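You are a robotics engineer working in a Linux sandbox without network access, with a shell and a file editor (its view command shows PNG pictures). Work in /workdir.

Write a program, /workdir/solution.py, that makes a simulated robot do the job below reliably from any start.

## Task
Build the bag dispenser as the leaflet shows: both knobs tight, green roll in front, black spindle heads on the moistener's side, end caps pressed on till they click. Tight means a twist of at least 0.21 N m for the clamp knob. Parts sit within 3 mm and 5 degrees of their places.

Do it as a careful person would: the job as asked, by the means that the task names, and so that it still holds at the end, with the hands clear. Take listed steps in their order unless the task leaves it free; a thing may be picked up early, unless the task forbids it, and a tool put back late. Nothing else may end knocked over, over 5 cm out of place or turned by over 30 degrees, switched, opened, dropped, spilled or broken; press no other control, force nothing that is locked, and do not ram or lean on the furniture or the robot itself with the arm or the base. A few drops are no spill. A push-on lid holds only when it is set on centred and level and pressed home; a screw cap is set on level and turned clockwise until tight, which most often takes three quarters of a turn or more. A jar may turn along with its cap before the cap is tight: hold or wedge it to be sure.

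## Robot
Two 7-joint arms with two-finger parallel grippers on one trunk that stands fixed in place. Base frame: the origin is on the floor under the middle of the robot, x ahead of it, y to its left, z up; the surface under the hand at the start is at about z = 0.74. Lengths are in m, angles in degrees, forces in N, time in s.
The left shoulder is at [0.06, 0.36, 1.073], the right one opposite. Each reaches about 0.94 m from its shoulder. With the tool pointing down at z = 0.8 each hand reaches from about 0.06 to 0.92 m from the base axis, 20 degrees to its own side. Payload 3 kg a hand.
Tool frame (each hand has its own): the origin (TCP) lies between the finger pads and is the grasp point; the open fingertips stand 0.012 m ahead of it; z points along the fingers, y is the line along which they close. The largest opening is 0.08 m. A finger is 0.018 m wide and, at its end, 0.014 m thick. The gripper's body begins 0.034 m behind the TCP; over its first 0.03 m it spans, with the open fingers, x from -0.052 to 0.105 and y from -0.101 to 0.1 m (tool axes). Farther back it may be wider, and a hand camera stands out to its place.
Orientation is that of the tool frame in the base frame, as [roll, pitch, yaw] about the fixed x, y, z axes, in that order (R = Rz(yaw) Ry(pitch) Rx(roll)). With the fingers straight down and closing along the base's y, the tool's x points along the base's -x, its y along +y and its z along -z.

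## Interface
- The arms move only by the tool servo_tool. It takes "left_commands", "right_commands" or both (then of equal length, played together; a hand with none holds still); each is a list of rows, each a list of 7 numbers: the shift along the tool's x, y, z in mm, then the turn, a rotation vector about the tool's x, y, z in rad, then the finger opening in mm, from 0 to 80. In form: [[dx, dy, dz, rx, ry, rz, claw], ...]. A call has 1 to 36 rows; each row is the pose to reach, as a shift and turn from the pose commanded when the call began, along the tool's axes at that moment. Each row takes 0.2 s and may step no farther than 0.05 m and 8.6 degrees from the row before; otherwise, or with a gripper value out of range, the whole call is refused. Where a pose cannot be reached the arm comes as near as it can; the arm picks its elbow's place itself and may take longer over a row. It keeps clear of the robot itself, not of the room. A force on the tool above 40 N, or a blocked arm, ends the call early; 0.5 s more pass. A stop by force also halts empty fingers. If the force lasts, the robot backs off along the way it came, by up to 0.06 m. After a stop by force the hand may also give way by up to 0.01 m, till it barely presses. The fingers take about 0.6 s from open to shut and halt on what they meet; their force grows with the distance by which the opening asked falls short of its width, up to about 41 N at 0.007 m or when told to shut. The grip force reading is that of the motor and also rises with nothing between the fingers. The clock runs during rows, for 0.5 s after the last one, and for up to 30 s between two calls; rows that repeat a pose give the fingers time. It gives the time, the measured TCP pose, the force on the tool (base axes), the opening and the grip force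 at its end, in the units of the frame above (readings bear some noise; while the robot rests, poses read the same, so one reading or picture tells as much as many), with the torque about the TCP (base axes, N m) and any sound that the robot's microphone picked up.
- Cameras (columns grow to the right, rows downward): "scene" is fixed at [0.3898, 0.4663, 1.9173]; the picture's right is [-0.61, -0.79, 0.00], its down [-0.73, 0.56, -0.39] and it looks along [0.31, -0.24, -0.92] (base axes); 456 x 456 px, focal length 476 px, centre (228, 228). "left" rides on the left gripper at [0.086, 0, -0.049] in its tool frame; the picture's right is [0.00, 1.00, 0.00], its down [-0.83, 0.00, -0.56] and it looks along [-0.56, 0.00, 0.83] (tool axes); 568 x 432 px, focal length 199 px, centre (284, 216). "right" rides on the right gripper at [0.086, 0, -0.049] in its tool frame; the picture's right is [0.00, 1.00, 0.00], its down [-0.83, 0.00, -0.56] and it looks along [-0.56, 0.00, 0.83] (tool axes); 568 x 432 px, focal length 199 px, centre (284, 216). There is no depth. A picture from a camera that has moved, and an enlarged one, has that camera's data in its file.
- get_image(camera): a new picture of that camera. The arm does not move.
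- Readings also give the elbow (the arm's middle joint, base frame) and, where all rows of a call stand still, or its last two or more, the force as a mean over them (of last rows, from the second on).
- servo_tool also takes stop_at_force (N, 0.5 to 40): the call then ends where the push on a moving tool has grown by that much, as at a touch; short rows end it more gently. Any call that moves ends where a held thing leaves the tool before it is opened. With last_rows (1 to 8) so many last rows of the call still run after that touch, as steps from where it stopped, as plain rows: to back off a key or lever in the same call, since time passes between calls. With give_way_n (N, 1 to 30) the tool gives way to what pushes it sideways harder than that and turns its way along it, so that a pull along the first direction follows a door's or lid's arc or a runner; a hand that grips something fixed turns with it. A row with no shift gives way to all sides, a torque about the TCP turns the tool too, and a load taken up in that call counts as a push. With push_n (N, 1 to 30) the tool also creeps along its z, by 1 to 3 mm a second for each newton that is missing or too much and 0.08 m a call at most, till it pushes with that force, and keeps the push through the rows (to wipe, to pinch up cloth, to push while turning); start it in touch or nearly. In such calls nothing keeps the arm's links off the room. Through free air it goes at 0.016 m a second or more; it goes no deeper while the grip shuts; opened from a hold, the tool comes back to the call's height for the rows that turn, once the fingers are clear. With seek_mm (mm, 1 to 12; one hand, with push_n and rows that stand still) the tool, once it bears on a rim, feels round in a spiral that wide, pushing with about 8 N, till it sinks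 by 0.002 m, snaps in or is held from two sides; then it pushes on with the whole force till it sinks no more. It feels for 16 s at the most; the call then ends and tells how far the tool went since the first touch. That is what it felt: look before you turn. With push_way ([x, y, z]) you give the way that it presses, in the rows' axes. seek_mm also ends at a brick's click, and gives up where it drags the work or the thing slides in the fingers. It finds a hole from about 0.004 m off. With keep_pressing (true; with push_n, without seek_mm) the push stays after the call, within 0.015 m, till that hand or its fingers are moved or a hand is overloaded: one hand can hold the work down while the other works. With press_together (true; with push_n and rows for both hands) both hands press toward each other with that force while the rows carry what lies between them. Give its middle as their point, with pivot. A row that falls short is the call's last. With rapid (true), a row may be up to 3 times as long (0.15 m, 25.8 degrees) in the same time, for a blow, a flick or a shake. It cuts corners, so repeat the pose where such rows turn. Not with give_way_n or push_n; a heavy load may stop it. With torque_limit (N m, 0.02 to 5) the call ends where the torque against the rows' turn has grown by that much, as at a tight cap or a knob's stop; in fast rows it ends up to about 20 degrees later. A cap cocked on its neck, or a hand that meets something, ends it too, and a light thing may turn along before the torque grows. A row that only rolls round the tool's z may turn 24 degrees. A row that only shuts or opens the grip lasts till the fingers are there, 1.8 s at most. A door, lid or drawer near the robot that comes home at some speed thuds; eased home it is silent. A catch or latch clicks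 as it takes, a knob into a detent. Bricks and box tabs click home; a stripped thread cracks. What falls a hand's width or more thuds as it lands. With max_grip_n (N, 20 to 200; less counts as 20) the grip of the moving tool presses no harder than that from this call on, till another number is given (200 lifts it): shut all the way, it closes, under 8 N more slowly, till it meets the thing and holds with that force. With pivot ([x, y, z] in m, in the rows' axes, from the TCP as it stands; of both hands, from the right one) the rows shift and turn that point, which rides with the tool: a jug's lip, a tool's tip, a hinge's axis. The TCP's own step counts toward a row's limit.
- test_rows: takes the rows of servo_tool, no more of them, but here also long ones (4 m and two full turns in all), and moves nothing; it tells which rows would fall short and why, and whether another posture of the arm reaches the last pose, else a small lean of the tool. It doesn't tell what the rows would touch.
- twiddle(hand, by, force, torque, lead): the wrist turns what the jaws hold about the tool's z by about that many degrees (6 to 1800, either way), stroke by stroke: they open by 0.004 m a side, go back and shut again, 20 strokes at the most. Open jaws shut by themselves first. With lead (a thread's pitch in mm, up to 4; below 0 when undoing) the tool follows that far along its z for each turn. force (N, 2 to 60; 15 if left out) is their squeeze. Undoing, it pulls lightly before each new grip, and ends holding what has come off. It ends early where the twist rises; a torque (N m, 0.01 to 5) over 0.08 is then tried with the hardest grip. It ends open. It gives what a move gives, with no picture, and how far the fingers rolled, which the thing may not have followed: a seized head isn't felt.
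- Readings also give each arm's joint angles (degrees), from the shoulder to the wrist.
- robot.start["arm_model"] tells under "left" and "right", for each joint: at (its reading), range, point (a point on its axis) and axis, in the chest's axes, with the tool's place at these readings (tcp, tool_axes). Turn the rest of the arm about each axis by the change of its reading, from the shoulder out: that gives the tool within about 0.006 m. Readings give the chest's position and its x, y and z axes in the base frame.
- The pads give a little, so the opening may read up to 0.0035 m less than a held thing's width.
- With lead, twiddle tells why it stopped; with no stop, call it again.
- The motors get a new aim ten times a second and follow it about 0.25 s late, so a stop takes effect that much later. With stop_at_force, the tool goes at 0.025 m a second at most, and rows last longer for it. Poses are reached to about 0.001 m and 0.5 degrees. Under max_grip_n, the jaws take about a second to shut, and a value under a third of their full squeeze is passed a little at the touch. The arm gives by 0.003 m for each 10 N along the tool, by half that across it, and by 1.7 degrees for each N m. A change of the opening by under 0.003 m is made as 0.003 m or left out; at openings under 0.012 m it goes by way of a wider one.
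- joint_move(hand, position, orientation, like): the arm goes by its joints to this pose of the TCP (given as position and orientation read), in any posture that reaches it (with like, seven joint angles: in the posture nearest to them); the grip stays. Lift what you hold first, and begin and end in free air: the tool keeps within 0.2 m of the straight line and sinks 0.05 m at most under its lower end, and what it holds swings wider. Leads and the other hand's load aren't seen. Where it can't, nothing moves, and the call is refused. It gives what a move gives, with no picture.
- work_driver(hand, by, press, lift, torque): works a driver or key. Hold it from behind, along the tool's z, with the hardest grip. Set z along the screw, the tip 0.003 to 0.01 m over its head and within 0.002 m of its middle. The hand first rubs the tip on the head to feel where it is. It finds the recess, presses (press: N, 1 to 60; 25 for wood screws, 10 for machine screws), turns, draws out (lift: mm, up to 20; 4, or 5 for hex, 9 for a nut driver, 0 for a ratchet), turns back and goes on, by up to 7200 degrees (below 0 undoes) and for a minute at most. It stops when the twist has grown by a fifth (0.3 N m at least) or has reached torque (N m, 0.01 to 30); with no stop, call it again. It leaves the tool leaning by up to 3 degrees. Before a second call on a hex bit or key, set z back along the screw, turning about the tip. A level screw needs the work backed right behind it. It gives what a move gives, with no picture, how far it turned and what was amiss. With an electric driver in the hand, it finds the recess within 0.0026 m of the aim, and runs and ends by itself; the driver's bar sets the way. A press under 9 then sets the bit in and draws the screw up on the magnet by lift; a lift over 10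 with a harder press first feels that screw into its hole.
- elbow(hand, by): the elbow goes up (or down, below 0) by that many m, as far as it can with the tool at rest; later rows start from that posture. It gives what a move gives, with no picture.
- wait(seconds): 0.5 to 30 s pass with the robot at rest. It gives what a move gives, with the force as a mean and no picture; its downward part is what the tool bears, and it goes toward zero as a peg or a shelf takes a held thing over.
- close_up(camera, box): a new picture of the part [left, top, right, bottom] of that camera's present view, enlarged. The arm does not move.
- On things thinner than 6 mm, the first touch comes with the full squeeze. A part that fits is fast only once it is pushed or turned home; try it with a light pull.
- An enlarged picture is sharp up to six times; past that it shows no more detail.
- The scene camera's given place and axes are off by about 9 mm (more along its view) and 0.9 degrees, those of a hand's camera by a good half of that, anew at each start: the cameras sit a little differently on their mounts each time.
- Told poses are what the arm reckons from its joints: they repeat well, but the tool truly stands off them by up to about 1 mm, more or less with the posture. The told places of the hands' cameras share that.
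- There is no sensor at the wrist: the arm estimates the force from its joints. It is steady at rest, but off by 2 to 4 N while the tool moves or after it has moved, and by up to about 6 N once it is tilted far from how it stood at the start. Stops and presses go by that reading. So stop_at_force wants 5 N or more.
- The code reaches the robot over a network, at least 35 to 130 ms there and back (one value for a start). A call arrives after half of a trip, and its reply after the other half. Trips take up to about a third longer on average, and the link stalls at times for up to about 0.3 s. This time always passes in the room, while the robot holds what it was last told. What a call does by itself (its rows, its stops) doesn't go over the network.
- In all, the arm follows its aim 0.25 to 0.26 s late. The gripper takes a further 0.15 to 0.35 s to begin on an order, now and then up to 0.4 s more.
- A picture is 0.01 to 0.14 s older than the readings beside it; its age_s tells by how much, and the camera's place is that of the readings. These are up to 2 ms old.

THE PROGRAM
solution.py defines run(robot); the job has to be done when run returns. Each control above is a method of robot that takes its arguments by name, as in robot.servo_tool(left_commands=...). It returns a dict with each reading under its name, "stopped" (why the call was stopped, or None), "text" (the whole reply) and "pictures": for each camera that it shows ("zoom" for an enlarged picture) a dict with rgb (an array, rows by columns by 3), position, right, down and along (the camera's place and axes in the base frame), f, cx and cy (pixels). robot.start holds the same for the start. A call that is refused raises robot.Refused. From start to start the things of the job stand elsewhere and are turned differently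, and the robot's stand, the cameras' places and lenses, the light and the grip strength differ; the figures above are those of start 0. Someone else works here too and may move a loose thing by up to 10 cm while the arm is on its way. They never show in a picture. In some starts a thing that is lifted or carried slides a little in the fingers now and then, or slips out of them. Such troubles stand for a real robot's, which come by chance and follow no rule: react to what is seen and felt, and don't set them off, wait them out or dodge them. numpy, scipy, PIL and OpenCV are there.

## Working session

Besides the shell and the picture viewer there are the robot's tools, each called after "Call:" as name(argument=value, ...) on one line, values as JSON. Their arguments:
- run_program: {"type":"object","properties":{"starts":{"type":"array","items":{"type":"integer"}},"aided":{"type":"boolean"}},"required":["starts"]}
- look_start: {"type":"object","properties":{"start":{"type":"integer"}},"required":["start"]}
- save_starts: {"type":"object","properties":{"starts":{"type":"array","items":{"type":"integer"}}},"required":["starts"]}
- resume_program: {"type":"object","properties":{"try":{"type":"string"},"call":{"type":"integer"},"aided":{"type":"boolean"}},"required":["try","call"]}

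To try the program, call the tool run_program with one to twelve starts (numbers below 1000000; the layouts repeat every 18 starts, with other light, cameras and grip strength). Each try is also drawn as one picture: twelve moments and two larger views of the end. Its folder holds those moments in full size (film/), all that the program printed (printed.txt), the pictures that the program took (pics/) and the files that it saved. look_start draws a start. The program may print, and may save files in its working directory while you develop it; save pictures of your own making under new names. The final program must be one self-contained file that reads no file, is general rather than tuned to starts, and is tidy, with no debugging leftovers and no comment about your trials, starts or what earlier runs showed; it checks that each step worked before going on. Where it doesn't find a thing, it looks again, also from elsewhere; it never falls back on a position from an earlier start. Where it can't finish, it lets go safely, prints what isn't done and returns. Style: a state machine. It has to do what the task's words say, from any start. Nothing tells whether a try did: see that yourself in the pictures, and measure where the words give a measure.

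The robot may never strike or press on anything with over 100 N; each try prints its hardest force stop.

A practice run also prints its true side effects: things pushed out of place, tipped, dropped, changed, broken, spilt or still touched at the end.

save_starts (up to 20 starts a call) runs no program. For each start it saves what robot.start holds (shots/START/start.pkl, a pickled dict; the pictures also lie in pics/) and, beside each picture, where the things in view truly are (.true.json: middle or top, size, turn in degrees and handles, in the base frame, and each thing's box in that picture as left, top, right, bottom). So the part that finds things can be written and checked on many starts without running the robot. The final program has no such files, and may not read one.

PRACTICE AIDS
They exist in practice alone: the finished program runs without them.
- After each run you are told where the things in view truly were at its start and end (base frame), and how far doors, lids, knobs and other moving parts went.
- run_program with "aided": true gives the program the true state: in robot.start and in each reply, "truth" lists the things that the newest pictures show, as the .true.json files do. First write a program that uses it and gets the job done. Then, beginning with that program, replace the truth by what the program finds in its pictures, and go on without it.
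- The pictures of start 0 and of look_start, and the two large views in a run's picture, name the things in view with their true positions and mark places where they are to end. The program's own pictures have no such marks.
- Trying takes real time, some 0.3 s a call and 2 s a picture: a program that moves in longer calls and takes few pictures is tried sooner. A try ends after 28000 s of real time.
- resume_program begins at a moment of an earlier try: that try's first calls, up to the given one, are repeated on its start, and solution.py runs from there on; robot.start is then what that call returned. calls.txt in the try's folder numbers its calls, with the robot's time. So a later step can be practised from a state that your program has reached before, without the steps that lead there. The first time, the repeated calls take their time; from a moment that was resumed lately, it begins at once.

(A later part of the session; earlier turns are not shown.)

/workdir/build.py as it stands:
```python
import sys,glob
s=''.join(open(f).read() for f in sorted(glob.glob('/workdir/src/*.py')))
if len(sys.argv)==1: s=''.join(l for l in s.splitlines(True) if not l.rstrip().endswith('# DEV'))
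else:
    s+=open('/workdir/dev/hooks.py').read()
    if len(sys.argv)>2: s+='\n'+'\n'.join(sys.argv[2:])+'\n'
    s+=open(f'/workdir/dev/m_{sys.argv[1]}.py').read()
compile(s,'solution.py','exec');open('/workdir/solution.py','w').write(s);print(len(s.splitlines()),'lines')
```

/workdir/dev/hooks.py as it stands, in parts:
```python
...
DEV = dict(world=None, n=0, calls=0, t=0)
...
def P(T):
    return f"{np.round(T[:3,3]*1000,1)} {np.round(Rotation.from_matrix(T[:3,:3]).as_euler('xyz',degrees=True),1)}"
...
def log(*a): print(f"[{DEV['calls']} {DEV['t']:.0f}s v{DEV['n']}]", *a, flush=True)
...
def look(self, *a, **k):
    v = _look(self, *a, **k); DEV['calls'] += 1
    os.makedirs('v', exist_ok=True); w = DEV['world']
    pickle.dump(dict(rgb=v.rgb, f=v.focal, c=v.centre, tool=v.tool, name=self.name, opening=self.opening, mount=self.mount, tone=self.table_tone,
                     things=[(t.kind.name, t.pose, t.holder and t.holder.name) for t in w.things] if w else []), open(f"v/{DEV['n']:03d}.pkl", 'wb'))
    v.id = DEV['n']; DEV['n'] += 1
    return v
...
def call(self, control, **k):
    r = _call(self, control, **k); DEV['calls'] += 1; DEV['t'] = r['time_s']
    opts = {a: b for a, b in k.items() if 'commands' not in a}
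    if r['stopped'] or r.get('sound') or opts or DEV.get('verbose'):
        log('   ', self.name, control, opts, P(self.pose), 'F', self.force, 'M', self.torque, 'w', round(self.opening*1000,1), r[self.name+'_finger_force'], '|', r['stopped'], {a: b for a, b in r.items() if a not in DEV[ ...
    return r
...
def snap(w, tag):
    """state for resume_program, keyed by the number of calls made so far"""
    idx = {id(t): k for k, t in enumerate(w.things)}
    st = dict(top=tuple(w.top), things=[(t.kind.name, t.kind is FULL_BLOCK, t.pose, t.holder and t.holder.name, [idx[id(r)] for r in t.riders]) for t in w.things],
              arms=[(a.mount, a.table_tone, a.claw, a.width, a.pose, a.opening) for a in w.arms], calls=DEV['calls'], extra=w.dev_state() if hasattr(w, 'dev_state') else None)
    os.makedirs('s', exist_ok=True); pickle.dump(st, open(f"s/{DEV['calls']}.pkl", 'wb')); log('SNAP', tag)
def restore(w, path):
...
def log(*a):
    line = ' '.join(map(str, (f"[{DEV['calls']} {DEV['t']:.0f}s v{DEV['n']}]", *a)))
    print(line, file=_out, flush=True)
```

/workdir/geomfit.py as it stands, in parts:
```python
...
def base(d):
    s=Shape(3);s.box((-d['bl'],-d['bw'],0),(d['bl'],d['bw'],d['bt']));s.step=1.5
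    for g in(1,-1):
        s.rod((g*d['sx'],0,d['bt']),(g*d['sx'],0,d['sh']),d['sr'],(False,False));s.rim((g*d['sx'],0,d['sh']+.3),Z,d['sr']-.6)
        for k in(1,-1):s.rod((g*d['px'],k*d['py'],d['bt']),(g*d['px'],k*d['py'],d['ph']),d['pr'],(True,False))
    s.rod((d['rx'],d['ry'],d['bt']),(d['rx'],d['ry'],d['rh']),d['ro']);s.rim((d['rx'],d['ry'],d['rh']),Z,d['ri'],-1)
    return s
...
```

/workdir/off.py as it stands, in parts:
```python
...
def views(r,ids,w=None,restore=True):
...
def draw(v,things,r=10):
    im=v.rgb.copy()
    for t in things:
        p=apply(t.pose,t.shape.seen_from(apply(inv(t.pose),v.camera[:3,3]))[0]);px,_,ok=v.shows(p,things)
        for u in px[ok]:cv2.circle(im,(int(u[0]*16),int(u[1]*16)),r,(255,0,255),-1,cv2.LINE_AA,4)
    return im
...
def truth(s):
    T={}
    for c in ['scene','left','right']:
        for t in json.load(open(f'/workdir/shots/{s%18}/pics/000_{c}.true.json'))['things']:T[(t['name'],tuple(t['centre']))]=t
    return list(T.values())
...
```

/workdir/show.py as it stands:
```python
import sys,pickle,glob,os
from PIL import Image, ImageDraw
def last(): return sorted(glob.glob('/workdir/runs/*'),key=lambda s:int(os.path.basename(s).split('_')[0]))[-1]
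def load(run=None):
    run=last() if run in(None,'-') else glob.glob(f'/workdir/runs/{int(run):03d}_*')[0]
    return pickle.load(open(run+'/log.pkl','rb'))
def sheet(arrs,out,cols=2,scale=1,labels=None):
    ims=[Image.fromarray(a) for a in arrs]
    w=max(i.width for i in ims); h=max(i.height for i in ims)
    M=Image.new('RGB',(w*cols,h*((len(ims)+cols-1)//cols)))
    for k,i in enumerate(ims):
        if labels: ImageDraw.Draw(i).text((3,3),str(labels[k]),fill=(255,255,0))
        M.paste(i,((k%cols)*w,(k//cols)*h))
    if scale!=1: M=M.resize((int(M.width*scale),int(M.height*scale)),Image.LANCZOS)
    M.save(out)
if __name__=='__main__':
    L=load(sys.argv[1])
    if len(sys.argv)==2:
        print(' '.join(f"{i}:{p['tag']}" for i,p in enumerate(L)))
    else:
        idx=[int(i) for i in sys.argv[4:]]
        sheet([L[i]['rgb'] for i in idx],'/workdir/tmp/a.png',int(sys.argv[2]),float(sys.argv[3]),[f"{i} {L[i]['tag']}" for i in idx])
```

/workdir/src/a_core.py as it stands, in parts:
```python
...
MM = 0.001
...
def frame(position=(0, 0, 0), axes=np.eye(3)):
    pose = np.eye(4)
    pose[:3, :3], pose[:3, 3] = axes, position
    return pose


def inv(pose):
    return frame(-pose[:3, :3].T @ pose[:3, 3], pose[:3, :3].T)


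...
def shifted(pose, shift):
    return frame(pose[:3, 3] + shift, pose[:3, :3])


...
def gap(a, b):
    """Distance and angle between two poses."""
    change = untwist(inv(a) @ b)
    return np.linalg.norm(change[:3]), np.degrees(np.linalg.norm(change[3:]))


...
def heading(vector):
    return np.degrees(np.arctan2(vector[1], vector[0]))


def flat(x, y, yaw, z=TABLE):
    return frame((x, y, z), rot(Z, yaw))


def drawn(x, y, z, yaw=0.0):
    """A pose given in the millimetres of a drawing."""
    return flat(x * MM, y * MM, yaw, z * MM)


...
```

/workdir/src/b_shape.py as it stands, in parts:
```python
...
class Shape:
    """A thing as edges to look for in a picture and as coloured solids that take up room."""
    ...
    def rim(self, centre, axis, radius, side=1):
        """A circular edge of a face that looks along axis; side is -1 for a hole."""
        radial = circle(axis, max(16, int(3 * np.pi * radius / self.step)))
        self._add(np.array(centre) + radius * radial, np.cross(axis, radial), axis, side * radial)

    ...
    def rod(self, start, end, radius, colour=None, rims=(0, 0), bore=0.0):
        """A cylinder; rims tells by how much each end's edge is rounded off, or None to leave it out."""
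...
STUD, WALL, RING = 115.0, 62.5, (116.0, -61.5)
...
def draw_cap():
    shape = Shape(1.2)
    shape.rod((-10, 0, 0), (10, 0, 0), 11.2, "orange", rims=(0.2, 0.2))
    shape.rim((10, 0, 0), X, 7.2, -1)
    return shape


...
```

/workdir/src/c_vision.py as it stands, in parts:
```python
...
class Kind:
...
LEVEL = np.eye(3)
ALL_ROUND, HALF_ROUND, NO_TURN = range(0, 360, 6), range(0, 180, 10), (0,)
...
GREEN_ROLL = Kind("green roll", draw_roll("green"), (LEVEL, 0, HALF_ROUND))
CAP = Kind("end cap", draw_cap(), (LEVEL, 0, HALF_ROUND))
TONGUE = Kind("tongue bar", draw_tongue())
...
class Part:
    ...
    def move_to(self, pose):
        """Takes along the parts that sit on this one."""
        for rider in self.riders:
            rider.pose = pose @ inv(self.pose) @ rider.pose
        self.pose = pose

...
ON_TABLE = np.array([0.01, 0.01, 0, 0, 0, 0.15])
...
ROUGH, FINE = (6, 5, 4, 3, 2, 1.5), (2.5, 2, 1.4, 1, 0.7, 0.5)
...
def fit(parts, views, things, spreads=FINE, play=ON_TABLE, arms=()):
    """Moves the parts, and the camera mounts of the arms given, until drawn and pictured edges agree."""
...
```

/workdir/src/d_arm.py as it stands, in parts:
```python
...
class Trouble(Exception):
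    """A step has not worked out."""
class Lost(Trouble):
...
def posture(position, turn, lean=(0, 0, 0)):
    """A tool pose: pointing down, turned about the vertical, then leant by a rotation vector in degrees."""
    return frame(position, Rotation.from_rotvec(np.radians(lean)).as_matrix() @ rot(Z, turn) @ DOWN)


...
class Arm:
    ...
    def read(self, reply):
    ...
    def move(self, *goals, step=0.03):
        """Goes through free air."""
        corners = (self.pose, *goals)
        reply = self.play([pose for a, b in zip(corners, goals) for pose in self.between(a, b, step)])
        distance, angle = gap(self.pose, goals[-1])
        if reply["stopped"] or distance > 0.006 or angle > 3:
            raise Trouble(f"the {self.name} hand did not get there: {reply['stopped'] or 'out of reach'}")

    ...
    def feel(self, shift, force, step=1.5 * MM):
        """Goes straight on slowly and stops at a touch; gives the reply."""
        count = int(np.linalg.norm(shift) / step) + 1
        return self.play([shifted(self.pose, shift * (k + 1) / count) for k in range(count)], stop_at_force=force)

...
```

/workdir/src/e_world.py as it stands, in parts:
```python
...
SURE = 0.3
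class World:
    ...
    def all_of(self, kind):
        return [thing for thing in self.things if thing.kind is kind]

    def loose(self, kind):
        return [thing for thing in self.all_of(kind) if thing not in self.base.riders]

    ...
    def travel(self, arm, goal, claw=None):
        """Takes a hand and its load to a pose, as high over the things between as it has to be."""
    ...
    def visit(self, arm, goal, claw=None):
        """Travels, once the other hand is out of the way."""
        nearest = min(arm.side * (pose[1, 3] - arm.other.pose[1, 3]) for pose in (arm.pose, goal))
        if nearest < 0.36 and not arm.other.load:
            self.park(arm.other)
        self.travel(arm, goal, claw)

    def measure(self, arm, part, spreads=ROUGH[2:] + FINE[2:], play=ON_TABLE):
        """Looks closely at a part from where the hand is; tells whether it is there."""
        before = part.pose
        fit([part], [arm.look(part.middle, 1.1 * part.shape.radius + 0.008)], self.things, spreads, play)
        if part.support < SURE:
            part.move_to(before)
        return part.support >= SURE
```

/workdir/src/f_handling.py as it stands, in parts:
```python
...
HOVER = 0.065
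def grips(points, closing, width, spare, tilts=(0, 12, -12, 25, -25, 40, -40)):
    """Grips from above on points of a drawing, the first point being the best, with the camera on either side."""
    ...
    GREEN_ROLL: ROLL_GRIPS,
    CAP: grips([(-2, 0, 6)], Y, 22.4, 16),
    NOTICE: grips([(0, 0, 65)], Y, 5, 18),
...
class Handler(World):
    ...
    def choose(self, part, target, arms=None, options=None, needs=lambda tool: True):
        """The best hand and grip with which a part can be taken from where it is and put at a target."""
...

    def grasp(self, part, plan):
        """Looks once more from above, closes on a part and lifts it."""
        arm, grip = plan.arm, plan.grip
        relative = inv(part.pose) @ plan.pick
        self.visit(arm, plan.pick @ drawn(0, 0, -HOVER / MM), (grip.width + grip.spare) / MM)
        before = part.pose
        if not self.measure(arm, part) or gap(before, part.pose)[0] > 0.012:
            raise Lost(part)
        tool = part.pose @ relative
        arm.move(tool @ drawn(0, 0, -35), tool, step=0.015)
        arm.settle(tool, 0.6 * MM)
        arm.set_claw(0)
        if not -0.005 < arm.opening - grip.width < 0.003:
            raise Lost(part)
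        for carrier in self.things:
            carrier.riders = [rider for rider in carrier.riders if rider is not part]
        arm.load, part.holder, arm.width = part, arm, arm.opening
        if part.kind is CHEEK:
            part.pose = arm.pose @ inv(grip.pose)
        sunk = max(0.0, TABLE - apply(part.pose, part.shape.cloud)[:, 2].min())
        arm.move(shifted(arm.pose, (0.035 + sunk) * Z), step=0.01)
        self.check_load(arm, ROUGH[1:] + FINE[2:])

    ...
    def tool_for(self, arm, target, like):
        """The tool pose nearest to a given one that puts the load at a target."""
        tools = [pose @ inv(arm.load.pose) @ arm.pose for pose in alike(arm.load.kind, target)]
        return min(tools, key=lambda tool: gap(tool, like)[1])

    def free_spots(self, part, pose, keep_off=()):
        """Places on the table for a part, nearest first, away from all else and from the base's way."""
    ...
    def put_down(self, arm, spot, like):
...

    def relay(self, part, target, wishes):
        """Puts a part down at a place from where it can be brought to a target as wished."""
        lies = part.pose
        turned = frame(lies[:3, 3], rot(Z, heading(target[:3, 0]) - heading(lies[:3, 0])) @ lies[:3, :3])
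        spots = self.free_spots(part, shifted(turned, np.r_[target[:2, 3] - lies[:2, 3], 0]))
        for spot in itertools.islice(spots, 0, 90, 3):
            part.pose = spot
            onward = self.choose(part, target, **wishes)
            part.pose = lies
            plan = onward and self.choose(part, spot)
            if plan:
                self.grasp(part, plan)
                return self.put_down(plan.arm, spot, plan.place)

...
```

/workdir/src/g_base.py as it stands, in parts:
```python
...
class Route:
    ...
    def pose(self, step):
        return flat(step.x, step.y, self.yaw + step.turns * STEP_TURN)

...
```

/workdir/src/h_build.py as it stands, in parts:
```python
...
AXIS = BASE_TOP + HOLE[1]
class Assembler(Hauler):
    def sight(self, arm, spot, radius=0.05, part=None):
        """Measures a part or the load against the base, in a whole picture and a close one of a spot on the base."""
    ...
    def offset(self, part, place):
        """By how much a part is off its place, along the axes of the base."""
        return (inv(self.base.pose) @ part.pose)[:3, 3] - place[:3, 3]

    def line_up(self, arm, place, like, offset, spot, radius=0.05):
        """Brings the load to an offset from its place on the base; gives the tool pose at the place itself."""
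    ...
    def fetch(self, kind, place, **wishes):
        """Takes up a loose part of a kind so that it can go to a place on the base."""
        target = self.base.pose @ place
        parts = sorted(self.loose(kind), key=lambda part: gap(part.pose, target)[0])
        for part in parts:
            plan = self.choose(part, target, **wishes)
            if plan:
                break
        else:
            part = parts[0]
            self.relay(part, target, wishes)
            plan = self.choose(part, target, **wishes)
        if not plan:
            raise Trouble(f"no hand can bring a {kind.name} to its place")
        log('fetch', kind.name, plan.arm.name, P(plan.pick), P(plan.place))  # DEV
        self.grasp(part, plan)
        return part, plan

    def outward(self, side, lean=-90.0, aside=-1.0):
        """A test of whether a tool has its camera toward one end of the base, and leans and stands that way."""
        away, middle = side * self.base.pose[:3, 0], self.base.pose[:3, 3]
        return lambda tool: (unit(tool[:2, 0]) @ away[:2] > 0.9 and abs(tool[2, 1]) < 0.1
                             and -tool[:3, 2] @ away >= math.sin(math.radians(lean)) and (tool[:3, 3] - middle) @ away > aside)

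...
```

```bash
cd /workdir; cut -c1-230 runs/033_start25/log.txt
```

```text
[328 0s v0] fetch green roll left [639.9 431.2 770.8] [180.  12.  76.] [670.1 132.7 802.2] [180.   12.   90.2]
[331 824s v1]    measure left green roll  0.51 [-0.36 -0.09  0.  ] [ 0.   0.  -0.4]
[338 832s v2]    measure left green roll held 0.53 [ 0.39 -0.35  0.86] [-0.07 -0.05  0.14]
[341 836s v4]    sight base 0.89 [0.71 0.03 0.08] [ 0.06  0.01 -0.67] green roll 0.56 [-0.01 -0.05  0.08] [-0.    0.05  0.11]
[347 841s v6]    sight base 0.92 [0.14 0.08 0.15] [0.12 0.06 0.  ] green roll 0.53 [-0.05  0.02 -0.01] [ 0.   -0.    0.01]
[355 851s v6] fetch spindle right [ 662.7 -399.7  772. ] [-180.    12.   -82.1] [669.6  40.1 802. ] [-180.    12.1  -90.4]
[357 856s v7]    measure right spindle  0.72 [ 1.01 -0.48  0.  ] [0.   0.   0.16]
[361 862s v8]    measure right spindle held 0.78 [ 0.96  0.04 -0.02] [ 0.01  0.04 -0.02]
[364 865s v10]    sight base 0.68 [-2.21  0.68  0.1 ] [ 0.01 -0.02  0.37] spindle 0.75 [ 0.16 -0.01  0.03] [-0.01 -0.05  0.03]
[370 870s v12]    sight base 0.76 [-0.29 -0.14  0.11] [ 0.03 -0.02  0.07] spindle 0.75 [ 0.04  0.02 -0.05] [ 0.01 -0.01 -0.  ]
[379 885s v12]     right servo_tool {'stop_at_force': 7} [671.1  33.8 803. ] [-179.9   12.2  -89.9] F [ 0.3 -0.7  0.3] M [0.   0.07 0.05] w 22.7 39.6 | None {}
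[381 885s v14]    sight base 0.63 [ 1.68 -0.74  0.25] [0.04 0.04 0.16] spindle 0.75 [ 0.19 -0.03 -0.2 ] [-0.01  0.08  0.03]
[381 885s v14]    spindle [5.65 0.5  0.46]
[384 891s v14]     right servo_tool {'stop_at_force': 7} [671.4  42.5 802.7] [-179.9   12.   -89.8] F [-0.1  0.9 -1.9] M [-0.25 -0.01  0.09] w 22.7 40.2 | None {}
[388 894s v16]    sight base 0.67 [-0.23  0.33  0.17] [-0.07 -0.14 -0.06] spindle 0.59 [ 0.58 -0.73  1.31] [0.   0.08 0.14]
[388 894s v16]    spindle [-0.14  0.36  0.42]
[388 894s v16] SNAP green
[391 906s v17]    measure left end cap  0.48 [-1.03 -0.71  0.  ] [ 0.    0.   -6.49]
[394 914s v18]    measure left end cap  0.57 [0.53 0.87 0.  ] [0.   0.   2.51]
[396 917s v19]    measure left end cap  0.47 [1.83 0.82 0.  ] [  0.     0.   -11.17]
[398 921s v20]    measure left end cap  0.4 [ 0.72 -3.57  0.  ] [ 0.    0.   -2.16]
```

```bash
cd /workdir; python3 off.py 33 2 0.9 raw 16 17 18 19
```

```text
(no output)
```

View /workdir/tmp/a.png

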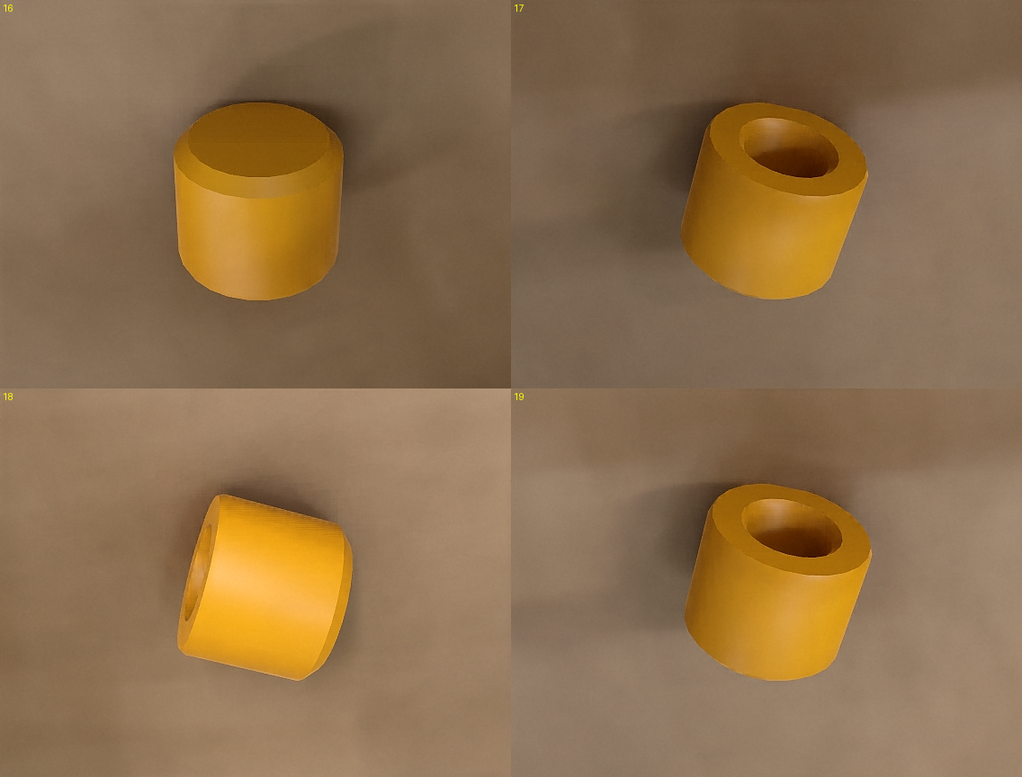

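```bash
cd /workdir; python3 - <<'E'
p='src/b_shape.py'; s=open(p).read()
s=s.replace('''    shape.rod((-10, 0, 0), (10, 0, 0), 11.2, "orange", rims=(0.2, 0.2))
    shape.rim((10, 0, 0), X, 7.2, -1)
''','''    shape.rod((-8, 0, 0), (10, 0, 0), 11.2, "orange", rims=(0, 0.3))
    shape.rod((-10, 0, 0), (-8, 0, 0), 9.3, "orange", rims=(0, None))
    shape.rim((10, 0, 0), X, 6.8, -1)
''')
open(p,'w').write(s)
E
cat > t8.py <<'E'
from off import *
ims=[]
for i in (16,17,18,19):
    w,(v,)=views(33,[i])
    cap=min(w.all_of(CAP),key=lambda c:gap(c.pose,v.tool)[0])
    if cap.pose[1,0]>0: cap.pose=cap.pose@drawn(0,0,0,180)
    fit([cap],[v],w.things,ROUGH[2:]+FINE[2:]); print(P(cap.pose),cap.support)
    ims.append(draw(v,[cap],16))
sheet(ims,'/workdir/tmp/a.png',2,.9,[0,1,2,3])
E
python3 t8.py
cat > dev/m_x.py <<'E'
def run(robot):
    w = Assembler(robot); restore(w, '/workdir/runs/033_start25/s/388.pkl')
    left, right = w.arms; y = 36
    for c in w.loose(CAP):
        if c.pose[1,0]>0: c.pose=c.pose@drawn(0,0,0,180)
    place = drawn(-75.5, y, AXIS - 0.7); along = w.base.pose[:3, 0]
    back = lambda x: w.base.pose @ posture(np.array([x, y, 58]) * MM, 180)
    w.visit(right, shifted(back(100), 0.03 * Z), 0)
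    w.sight(right, (WALL, y, AXIS))
    right.move(back(100), step=0.01)
    DEV['verbose'] = 1
    right.feel(-0.008 * along, 6); log('back', (inv(w.base.pose) @ right.pose)[:3, 3] / MM)
    DEV['verbose'] = 0
    cap, plan = w.fetch(CAP, place, arms=[left], needs=w.outward(-1))
    w.travel(left, shifted(w.tool_for(left, w.base.pose @ place, plan.place), -0.03 * along))
    tool = w.line_up(left, place, plan.place, -0.02 * X, (-75, y, AXIS), 0.035)
    snap(w, 'cap lined')
    DEV['verbose'] = 1
    r = left.feel(0.022 * along, 7); log('cap', w.offset(cap, place) / MM)
    for k in range(8):
        rows = {a.name + '_commands': a.rows([shifted(a.pose, s * 1 * MM * along)] * 3, a.pose) for a, s in ((left, 1), (right, -1))}
        r = left.call('servo_tool', **rows); log('cap', w.offset(cap, place) / MM, 'R', right.force, (inv(w.base.pose) @ right.pose)[:3, 3] / MM)
        if 'click' in r['text']: log([l for l in r['text'].splitlines() if 'click' in l]); break
    w.sight(left, (-75, y, AXIS), 0.035); log('cap', w.offset(cap, place) / MM)
E
python3 build.py x
```

```text
[721.6 573.5 751.1] [   0.    0. -115.] 0.5156682749263576
[723.  574.1 751.1] [   0.     0.  -116.5] 0.5558647611176056
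[596.1 508.  751.1] [  0.    0.  -13.9] 0.4805134319868244
[598.5 510.3 751.1] [  0.    0.  -20.1] 0.41981247124984916
1629 lines
```

View /workdir/tmp/a.png

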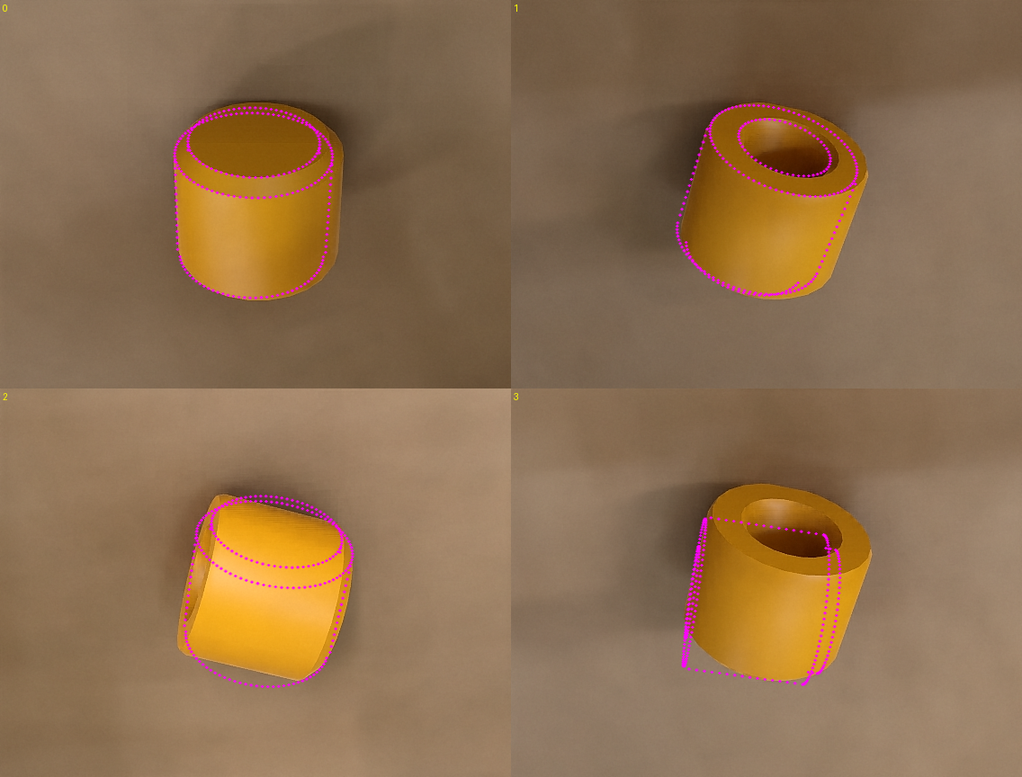

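```bash
cd /workdir; cat > t8.py <<'E'
from off import *
for t in truth(7):
    if t['name'] in ('end cap','finger moistener','tongue bar','notice plate','roll spindle','red produce roll'): print(t)
def mk(r,L,ch,bore,c2):
    s=Shape(1.2)
    s.rod((-L/2+ch,0,0),(L/2,0,0),r,"orange",rims=(0,c2)); s.rod((-L/2,0,0),(-L/2+ch,0,0),r-ch,"orange",rims=(0,None)); s.rim((L/2,0,0),X,bore,-1)
    return Kind('end cap',s,(LEVEL,0,HALF_ROUND))
VS=[views(33,[i]) for i in (16,17,18,19)]
def score(p,show=False):
    k=mk(*p);tot=[];ims=[]
    for (w,(v,)),(x,y,a) in zip(VS,((.7216,.5735,-113),(.723,.574,-113),(.596,.508,-111),(.5975,.509,-111))):
        c=Part(k,flat(x,y,a)@k.rests[0][0]); fit([c],[v],[],(2,1.4,1,.7,.5,.3,.2),np.array([.01,.01,.001,0,0,.15])); tot.append(c.support)
        if show: ims.append(draw(v,[c],16)); print(P(c.pose))
    if show: sheet(ims,'/workdir/tmp/a.png',2,.9,[0,1,2,3])
    return np.mean(tot),tot
p=[11.9,20,2,7,0.3];best=score(p)[0]
for it in range(3):
    for i in range(5):
        for d in (.4,-.4,.15,-.15):
            q=list(p);q[i]+=d
            if q[4]<0: continue
            s=score(q)[0]
            if s>best: best,p=s,q
    print(p,best)
print(score(p,True))
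E
python3 t8.py
```

```text
{'name': 'roll spindle', 'centre': [0.653, -0.325, 0.766], 'size': [0.024, 0.024, 0.166], 'yaw': -169.0, 'tilt': 90, 'foot_top_z': [0.754, 0.778], 'box': [134, 147, 242, 173]}
{'name': 'red produce roll', 'centre': [0.717, 0.428, 0.765], 'size': [0.051, 0.051, 0.112], 'yaw': 179.0, 'tilt': 90, 'foot_top_z': [0.74, 0.791]}
{'name': 'roll spindle', 'centre': [0.712, -0.316, 0.766], 'size': [0.024, 0.024, 0.166], 'yaw': -169.0, 'tilt': 90, 'foot_top_z': [0.754, 0.778], 'box': [154, 183, 251, 205]}
{'name': 'tongue bar', 'centre': [0.837, 0.518, 0.771], 'size': [0.156, 0.005, 0.046], 'yaw': -118.0, 'tilt': 0, 'foot_top_z': [0.748, 0.794]}
{'name': 'notice plate', 'centre': [0.886, 0.491, 0.785], 'size': [0.156, 0.005, 0.075], 'yaw': -118.0, 'tilt': 0, 'foot_top_z': [0.748, 0.823]}
{'name': 'finger moistener', 'centre': [0.819, -0.279, 0.756], 'size': [0.04, 0.04, 0.033], 'yaw': 111.0, 'tilt': 0, 'foot_top_z': [0.74, 0.773], 'box': [224, 224, 245, 247]}
{'name': 'end cap', 'centre': [0.722, 0.574, 0.751], 'size': [0.022, 0.022, 0.02], 'yaw': 158.0, 'tilt': 90, 'foot_top_z': [0.74, 0.762]}
{'name': 'end cap', 'centre': [0.595, 0.508, 0.751], 'size': [0.022, 0.022, 0.02], 'yaw': 159.0, 'tilt': 90, 'foot_top_z': [0.74, 0.762]}
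[11.9, 20.15, 2, 7.4, 0.3] 0.7553896499897527
[11.9, 20.15, 2, 7.4, 0.3] 0.7553896499897527
[11.9, 20.15, 2, 7.4, 0.3] 0.7553896499897527
[722.8 574.2 752.2] [   0.     0.  -113.9]
[722.  574.2 751.4] [   0.     0.  -113.8]
[595.4 507.5 752.2] [   0.     0.  -112.8]
[595.7 507.3 751.3] [   0.     0.  -112.7]
(np.float64(0.7553896499897527), [np.float64(0.8288468535308244), np.float64(0.7394640850417007), np.float64(0.7258171109489469), np.float64(0.7274305504375387)])
```

View /workdir/tmp/a.png

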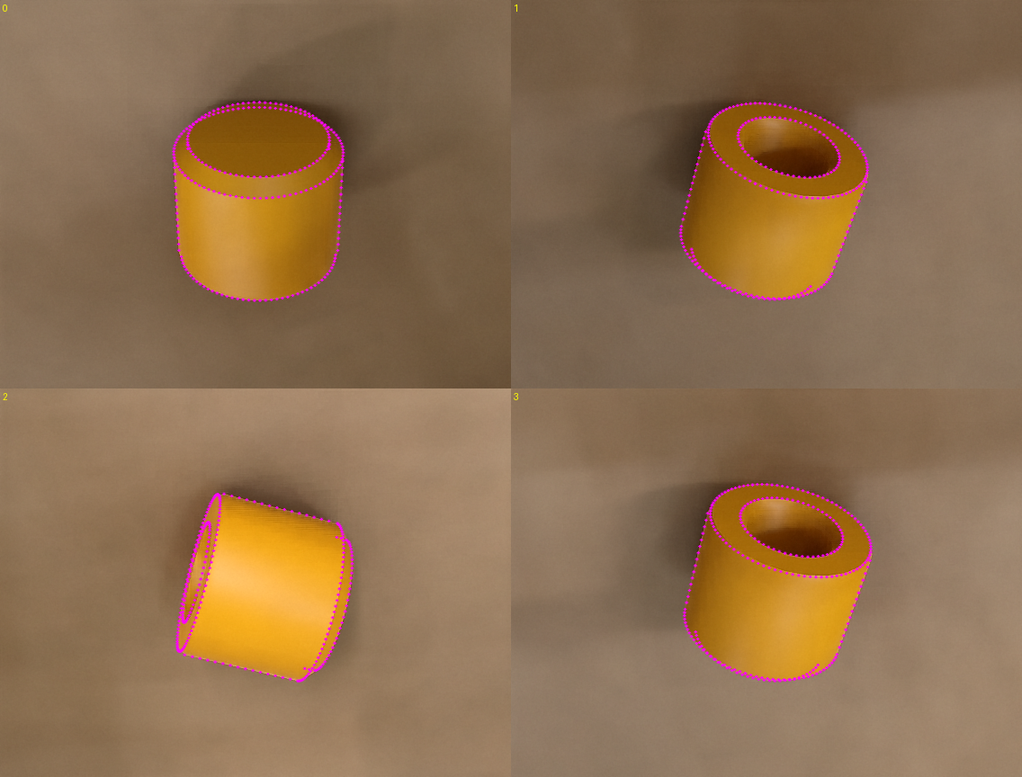

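```bash
cd /workdir; python3 - <<'E'
p='src/b_shape.py'; s=open(p).read()
s=s.replace('''    shape.rod((-8, 0, 0), (10, 0, 0), 11.2, "orange", rims=(0, 0.3))
    shape.rod((-10, 0, 0), (-8, 0, 0), 9.3, "orange", rims=(0, None))
    shape.rim((10, 0, 0), X, 6.8, -1)
''','''    shape.rod((-8, 0, 0), (10, 0, 0), 11.9, "orange", rims=(0, 0.3))
    shape.rod((-10, 0, 0), (-8, 0, 0), 9.9, "orange", rims=(0, None))
    shape.rim((10, 0, 0), X, 7.4, -1)
''')
open(p,'w').write(s)
p='src/c_vision.py'; s=open(p).read()
s=s.replace('CAP = Kind("end cap", draw_cap(), (LEVEL, 0, HALF_ROUND))','CAP = Kind("end cap", draw_cap(), (LEVEL, -0.4, HALF_ROUND))')
open(p,'w').write(s)
p='src/e_world.py'; s=open(p).read()
a=s.index('    def measure')
s=s[:a]+'''    def measure(self, arm, part, spreads=ROUGH[2:] + FINE[2:], play=ON_TABLE):
        """Looks closely at a part from where the hand is; tells whether it is there.

        An end cap looks much alike from all sides, so it is tried in every direction that it may have.
        """
        before, view = part.pose, arm.look(part.middle, 1.1 * part.shape.radius + 0.008)
        trials = []
        for turn in range(0, 360, 360 if part.kind is not CAP else 180 if part.holder else 30):
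            part.move_to(before @ drawn(0, 0, 0, turn))
            fit([part], [view], self.things, spreads, play)
            trials.append((part.support, part.pose))
        part.support, pose = max(trials, key=lambda trial: trial[0])
        part.move_to(pose if part.support >= SURE else before)
        if len(trials) > 1: log('   trials', np.array([t[0] for t in trials]), np.array([heading(t[1][:3, 0]) for t in trials]).round())  # DEV
        return part.support >= SURE
'''
open(p,'w').write(s)
p='src/f_handling.py'; s=open(p).read()
s=s.replace("CAP: grips([(-2, 0, 6)], Y, 22.4, 16)","CAP: grips([(-2, 0, 5)], Y, 22.4, 16)")
a=s.index('    def grasp'); b=s.index('        arm.move(tool @ drawn(0, 0, -35), tool, step=0.015)')
s=s[:a]+'''    def take(self, part, target, **wishes):
        """Takes up a part so that it can go to a target, after a last look from above; gives the plan, if there is one."""
        for _ in range(3):
            plan, before = self.choose(part, target, **wishes), part.pose
            if not plan:
                return None
            log('take', part.kind.name, plan.arm.name, P(plan.pick), P(plan.place))  # DEV
            self.visit(plan.arm, plan.pick @ drawn(0, 0, -HOVER / MM), (plan.grip.width + plan.grip.spare) / MM)
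            if not self.measure(plan.arm, part):
                break
            distance, angle = gap(before, part.pose)
            if distance < 0.008 and angle < 10:
                self.grasp(part, plan.arm, plan.grip, part.pose @ inv(before) @ plan.pick)
                return plan
        raise Lost(part)

    def grasp(self, part, arm, grip, tool):
'''+s[b:]
a=s.index('    def relay')
s=s[:a]+'''    def shift_to(self, part, spots):
        """Carries a part to the first of some spots that a hand can bring it to."""
        for spot in spots:
            plan = self.take(part, spot)
            if plan:
                return self.put_down(plan.arm, spot, plan.place)
        raise Trouble(f"there is no place to which a hand can bring the {part.kind.name}")

    def relay(self, part, target, wishes):
        """Puts a part down at a place from where it can be brought to a target as wished."""
        def leads_on(spot):
            lies, part.pose = part.pose, spot
            plan, part.pose = self.choose(part, target, **wishes), lies
            return plan

        turned = frame(np.r_[target[:2, 3], part.pose[2, 3]], target[:3, :3])
        self.shift_to(part, filter(leads_on, itertools.islice(self.free_spots(part, turned), 0, 90, 3)))

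    def set_aside(self, part, keep_off):
        self.shift_to(part, itertools.islice(self.free_spots(part, part.pose, keep_off), 0, 40, 2))
'''
open(p,'w').write(s)
p='src/h_build.py'; s=open(p).read()
a=s.index('        parts = sorted(self.loose(kind)'); b=s.index('    def outward')
s=s[:a]+'''        parts = sorted(self.loose(kind), key=lambda part: gap(part.pose, target)[0])
        for _ in range(2):
            for part in parts:
                plan = self.take(part, target, **wishes)
                if plan:
                    return part, plan
            self.relay(parts[0], target, wishes)
        raise Trouble(f"no hand can bring a {kind.name} to its place")

'''+s[b:]
open(p,'w').write(s)
E
cat > t8.py <<'E'
from off import *
import time
for i in (16,17,18,19):
    w,(v,)=views(33,[i]); w.left.look=lambda *a:v
    cap=min(w.all_of(CAP),key=lambda c:gap(c.pose,v.tool)[0]); cap.pose[2,3]=.7515
    t=time.time(); w.measure(w.left,cap); print(P(cap.pose),time.time()-t)
E
python3 t8.py; python3 build.py x
```

```text
[0 0s v0]    trials [0.57 0.27 0.26 0.37 0.21 0.42 0.85 0.38 0.25 0.32 0.26 0.27] [  68.   91.  130.  154. -172. -129. -114.  -97.  -53.  -22.    6.   40.]
[0 0s v0]    measure left end cap  0.85 [-0.1  -0.64  0.  ] [  0.     0.   179.84]
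[722.6 573.8 751.5] [   0.    0. -114.] 0.4810750484466553
[0 0s v0]    trials [0.63 0.48 0.28 0.53 0.3  0.3  0.91 0.42 0.31 0.38 0.28 0.3 ] [  64.   74.  119.  150.  178. -143. -114.  -94.  -63.  -32.   -3.   28.]
[0 0s v0]    measure left end cap  0.91 [0.86 0.86 0.  ] [  -0.     -0.   -173.84]
[722.  574.1 751.5] [   0.     0.  -114.1] 0.4256305694580078
[0 0s v0]    trials [0.44 0.25 0.47 0.46 0.3  0.4  0.37 0.32 0.93 0.54 0.26 0.41] [ -14.   22.   61.   74.  110.  149.  170. -156. -113. -107.  -69.  -29.]
[0 0s v0]    measure left end cap  0.93 [0.74 0.86 0.  ] [  -0.     -0.   -107.08]
[595.9 507.5 751.5] [   0.     0.  -113.4] 0.423037052154541
[0 0s v0]    trials [0.38 0.26 0.39 0.62 0.32 0.38 0.42 0.29 0.45 0.87 0.33 0.39] [ -22.   16.   52.   70.   96.  139.  162. -167. -129. -112.  -80.  -43.]
[0 0s v0]    measure left end cap  0.87 [-1.21 -0.52  0.  ] [ -0.    -0.   -94.97]
[595.7 507.2 751.5] [   0.     0.  -112.5] 0.44946813583374023
1638 lines
```

Call:
resume_program(try="033_start25", call=388)

```text
start 25: the program ran to its end; ended at 947 s after 39 calls; force stops 0; side effects: disp cap1 is still touched; disp spindle1 is still touched; picture: runs/034_start25/film.png
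truly, at the start (base frame, m): dispenser base middle [0.731, 0.119, 0.754], turned -99.0 degrees; dispenser cheek middle [0.877, -0.107, 0.782], turned 89.0 degrees; dispenser cheek middle [0.967, 0.295, 0.782], turned -22.0 degrees; green produce roll middle [0.636, 0.418, 0.765], turned 166.0 degrees; roll spindle middle [0.653, -0.325, 0.766], turned -169.0 degrees; red produce roll middle [0.717, 0.428, 0.765], turned 179.0 degrees; roll spindle middle [0.712, -0.316, 0.766], turned -169.0 degrees; tongue bar middle [0.837, 0.518, 0.771], turned -118.0 degrees; notice plate middle [0.886, 0.491, 0.785], turned -118.0 degrees; finger moistener middle [0.819, -0.279, 0.756], turned 111.0 degrees; clamp knob middle [0.636, -0.134, 0.755], turned -101.0 degrees; clamp knob middle [0.723, -0.137, 0.755], turned -73.0 degrees; end cap middle [0.722, 0.574, 0.751], turned 158.0 degrees; end cap middle [0.595, 0.508, 0.751], turned 159.0 degrees; spindle rest middle [0.681, -0.308, 0.754], turned -82.0 degrees; plate block middle [0.862, 0.504, 0.75], turned -118.0 degrees
truly, at the end (base frame, m): dispenser base middle [0.706, 0.119, 0.754], turned -90.0 degrees; dispenser cheek middle [0.706, 0.21, 0.79], turned 90.0 degrees; dispenser cheek middle [0.707, 0.028, 0.79], turned -90.0 degrees; roll spindle middle [0.671, 0.117, 0.795], turned -179.0 degrees; red produce roll middle [0.743, 0.123, 0.792], turned 17.0 degrees; roll spindle middle [0.743, 0.117, 0.795], turned 12.0 degrees; tongue bar middle [0.837, 0.518, 0.771], turned -118.0 degrees; notice plate middle [0.886, 0.491, 0.785], turned -118.0 degrees; finger moistener middle [0.819, -0.279, 0.756], turned 111.0 degrees; clamp knob middle [0.706, 0.234, 0.768], turned -106.0 degrees; clamp knob middle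 [0.706, 0.004, 0.768], turned -77.0 degrees; end cap middle [0.722, 0.574, 0.751], turned 158.0 degrees; end cap middle [0.743, 0.197, 0.795], turned -16.0 degrees; plate block middle [0.862, 0.504, 0.75], turned -118.0 degrees; spindle rest middle [0.681, -0.308, 0.754], turned -82.0 degrees; leaflet middle [1.1, -0.082, 0.873], turned -91.0 degrees
```

```bash
cd /workdir; cut -c1-330 runs/034_start25/log.txt
```

```text
[392 902s v2]    sight base 0.73 [-0.44 -0.31 -0.04] [0.01 0.02 0.11]
[394 906s v2]     right servo_tool {'stop_at_force': 6} [743.6  25.1 797.3] [180.   -0.2 -89.7] F [-1.2 -3.9  0.5] M [-0.3   0.15  0.02] w 0.0 30.9 | None {}
[394 906s v2] back [94.42 37.17 57.37]
[394 906s v2] take end cap left [593.1 506.9 756.1] [180.    0.  173.7] [741.8 197.  800.3] [180.   -0.   90.2]
[396 909s v3]    trials [0.39 0.22 0.48 0.48 0.31 0.32 0.34 0.28 0.81 0.55 0.25 0.32] [ -15.   19.   61.   74.  113.  150.  170. -157. -114. -102.  -68.  -29.]
[396 909s v3]    measure left end cap  0.81 [1.25 0.9  0.  ] [  -0.     -0.   -108.05]
[396 909s v3] take end cap left [597.2 509.3 756.1] [180.    0.   65.6] [741.8 197.  800.3] [180.   -0.   90.2]
[398 914s v4]    trials [0.85 0.47 0.29 0.34 0.24 0.24 0.59 0.33 0.25 0.4  0.24 0.45] [-113.  -99.  -54.  -21.    3.   41.   68.   90.  126.  153. -175. -128.]
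[398 914s v4]    measure left end cap  0.85 [ 0.37 -0.23  0.  ] [0.   0.   1.28]
[403 921s v5]    trials [0.77 0.39] [-113.   67.]
[403 921s v5]    measure left end cap held 0.77 [-0.17  0.02  0.84] [0.01 0.1  0.  ]
[406 925s v7]    sight base 0.78 [1.58 0.14 0.32] [ 0.03  0.02 -0.6 ] end cap 0.86 [-0.19 -0.01  0.07] [-0.    0.15  0.03]
[412 930s v9]    sight base 0.73 [0.19 0.13 0.16] [ 0.05 -0.01  0.02] end cap 0.87 [-0.02 -0.01  0.  ] [-0.    0.02  0.01]
[416 934s v9] SNAP cap lined
[417 938s v9]     left servo_tool {'stop_at_force': 7} [742.6 198.8 800. ] [179.9   0.5  90.1] F [ 0.   1.6 -0.4] M [-0.08  0.06  0.01] w 21.7 39.8 | stopped in row 15 (left hand): the force on the tool changed by as much as was asked; the commanded pose now lies on the row's line, as far along as the tool got {}
[417 938s v9] cap [-3.88  0.05 -0.07]
[418 939s v9]     left servo_tool {} [742.8 199.3 800. ] [179.9   0.4  90.2] F [-0.4  4.  -0.4] M [-0.06  0.01 -0.13] w 21.7 40.1 | None {}
[418 939s v9] cap [-4.39  0.25 -0.07] R [ 0.4 -1.7 -1. ] [92.29 37.98 56.79]
[419 940s v9]     left servo_tool {} [742.6 199.3 800. ] [179.9   0.4  90.3] F [ 0.3  4.7 -0.6] M [-0.04  0.   -0.12] w 21.7 40.4 | None {}
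[419 940s v9] cap [-4.39  0.05 -0.07] R [-1.  -3.4 -0.4] [92.29 38.08 56.79]
[420 941s v9]     left servo_tool {} [742.8 199.3 799.9] [180.    0.4  90.3] F [-0.8  6.2 -0.3] M [-0.07  0.03 -0.12] w 21.7 40.2 | None {}
[420 941s v9] cap [-4.39  0.24 -0.17] R [-2.8 -6.8  0.2] [92.29 38.08 56.79]
[421 942s v9]     left servo_tool {} [742.8 199.2 799.9] [-180.     0.3   90.3] F [-2.2  8.5  0.4] M [-0.05  0.04 -0.13] w 21.7 40.1 | None {}
[421 942s v9] cap [-4.3   0.24 -0.18] R [ -4.6 -10.2   0.7] [92.29 38.18 56.89]
[422 944s v9]     left servo_tool {} [742.8 199.2 799.8] [180.    0.3  90.4] F [-0.7  9.6  0. ] M [-0.05  0.03 -0.12] w 21.7 40.2 | None {}
[422 944s v9] cap [-4.3   0.25 -0.28] R [ -4.5 -10.4   1. ] [92.29 38.28 56.89]
[423 945s v9]     left servo_tool {} [742.8 199.2 799.8] [180.    0.2  90.4] F [-1.5 12.   0.4] M [-0.06  0.04 -0.13] w 21.7 39.8 | None {}
[423 945s v9] cap [-4.3   0.25 -0.28] R [ -6.2 -13.7   1.4] [92.29 38.38 56.99]
[424 946s v9]     left servo_tool {} [742.8 199.1 799.9] [180.    0.2  90.4] F [-2.3 14.2  0.7] M [-0.05  0.04 -0.14] w 21.7 40.7 | None {}
[424 946s v9] cap [-4.2   0.25 -0.18] R [ -7.6 -17.1   2.1] [92.49 38.59 57.09]
[425 947s v9]     left servo_tool {} [742.8 199.1 799.9] [-180.     0.2   90.5] F [-2.3 14.3  0.7] M [-0.06  0.03 -0.15] w 21.7 39.9 | None {}
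[425 947s v9] cap [-4.21  0.25 -0.18] R [ -7.4 -17.1   2.1] [92.49 38.69 57.19]
[427 947s v11]    sight base 0.73 [-0.35 -0.26 -0.31] [ 0.05 -0.02  0.02] end cap 0.82 [ 0.03 -0.01  0.03] [-0.   -0.23 -0.  ]
[427 947s v11] cap [-3.8   0.53  0.34]
```

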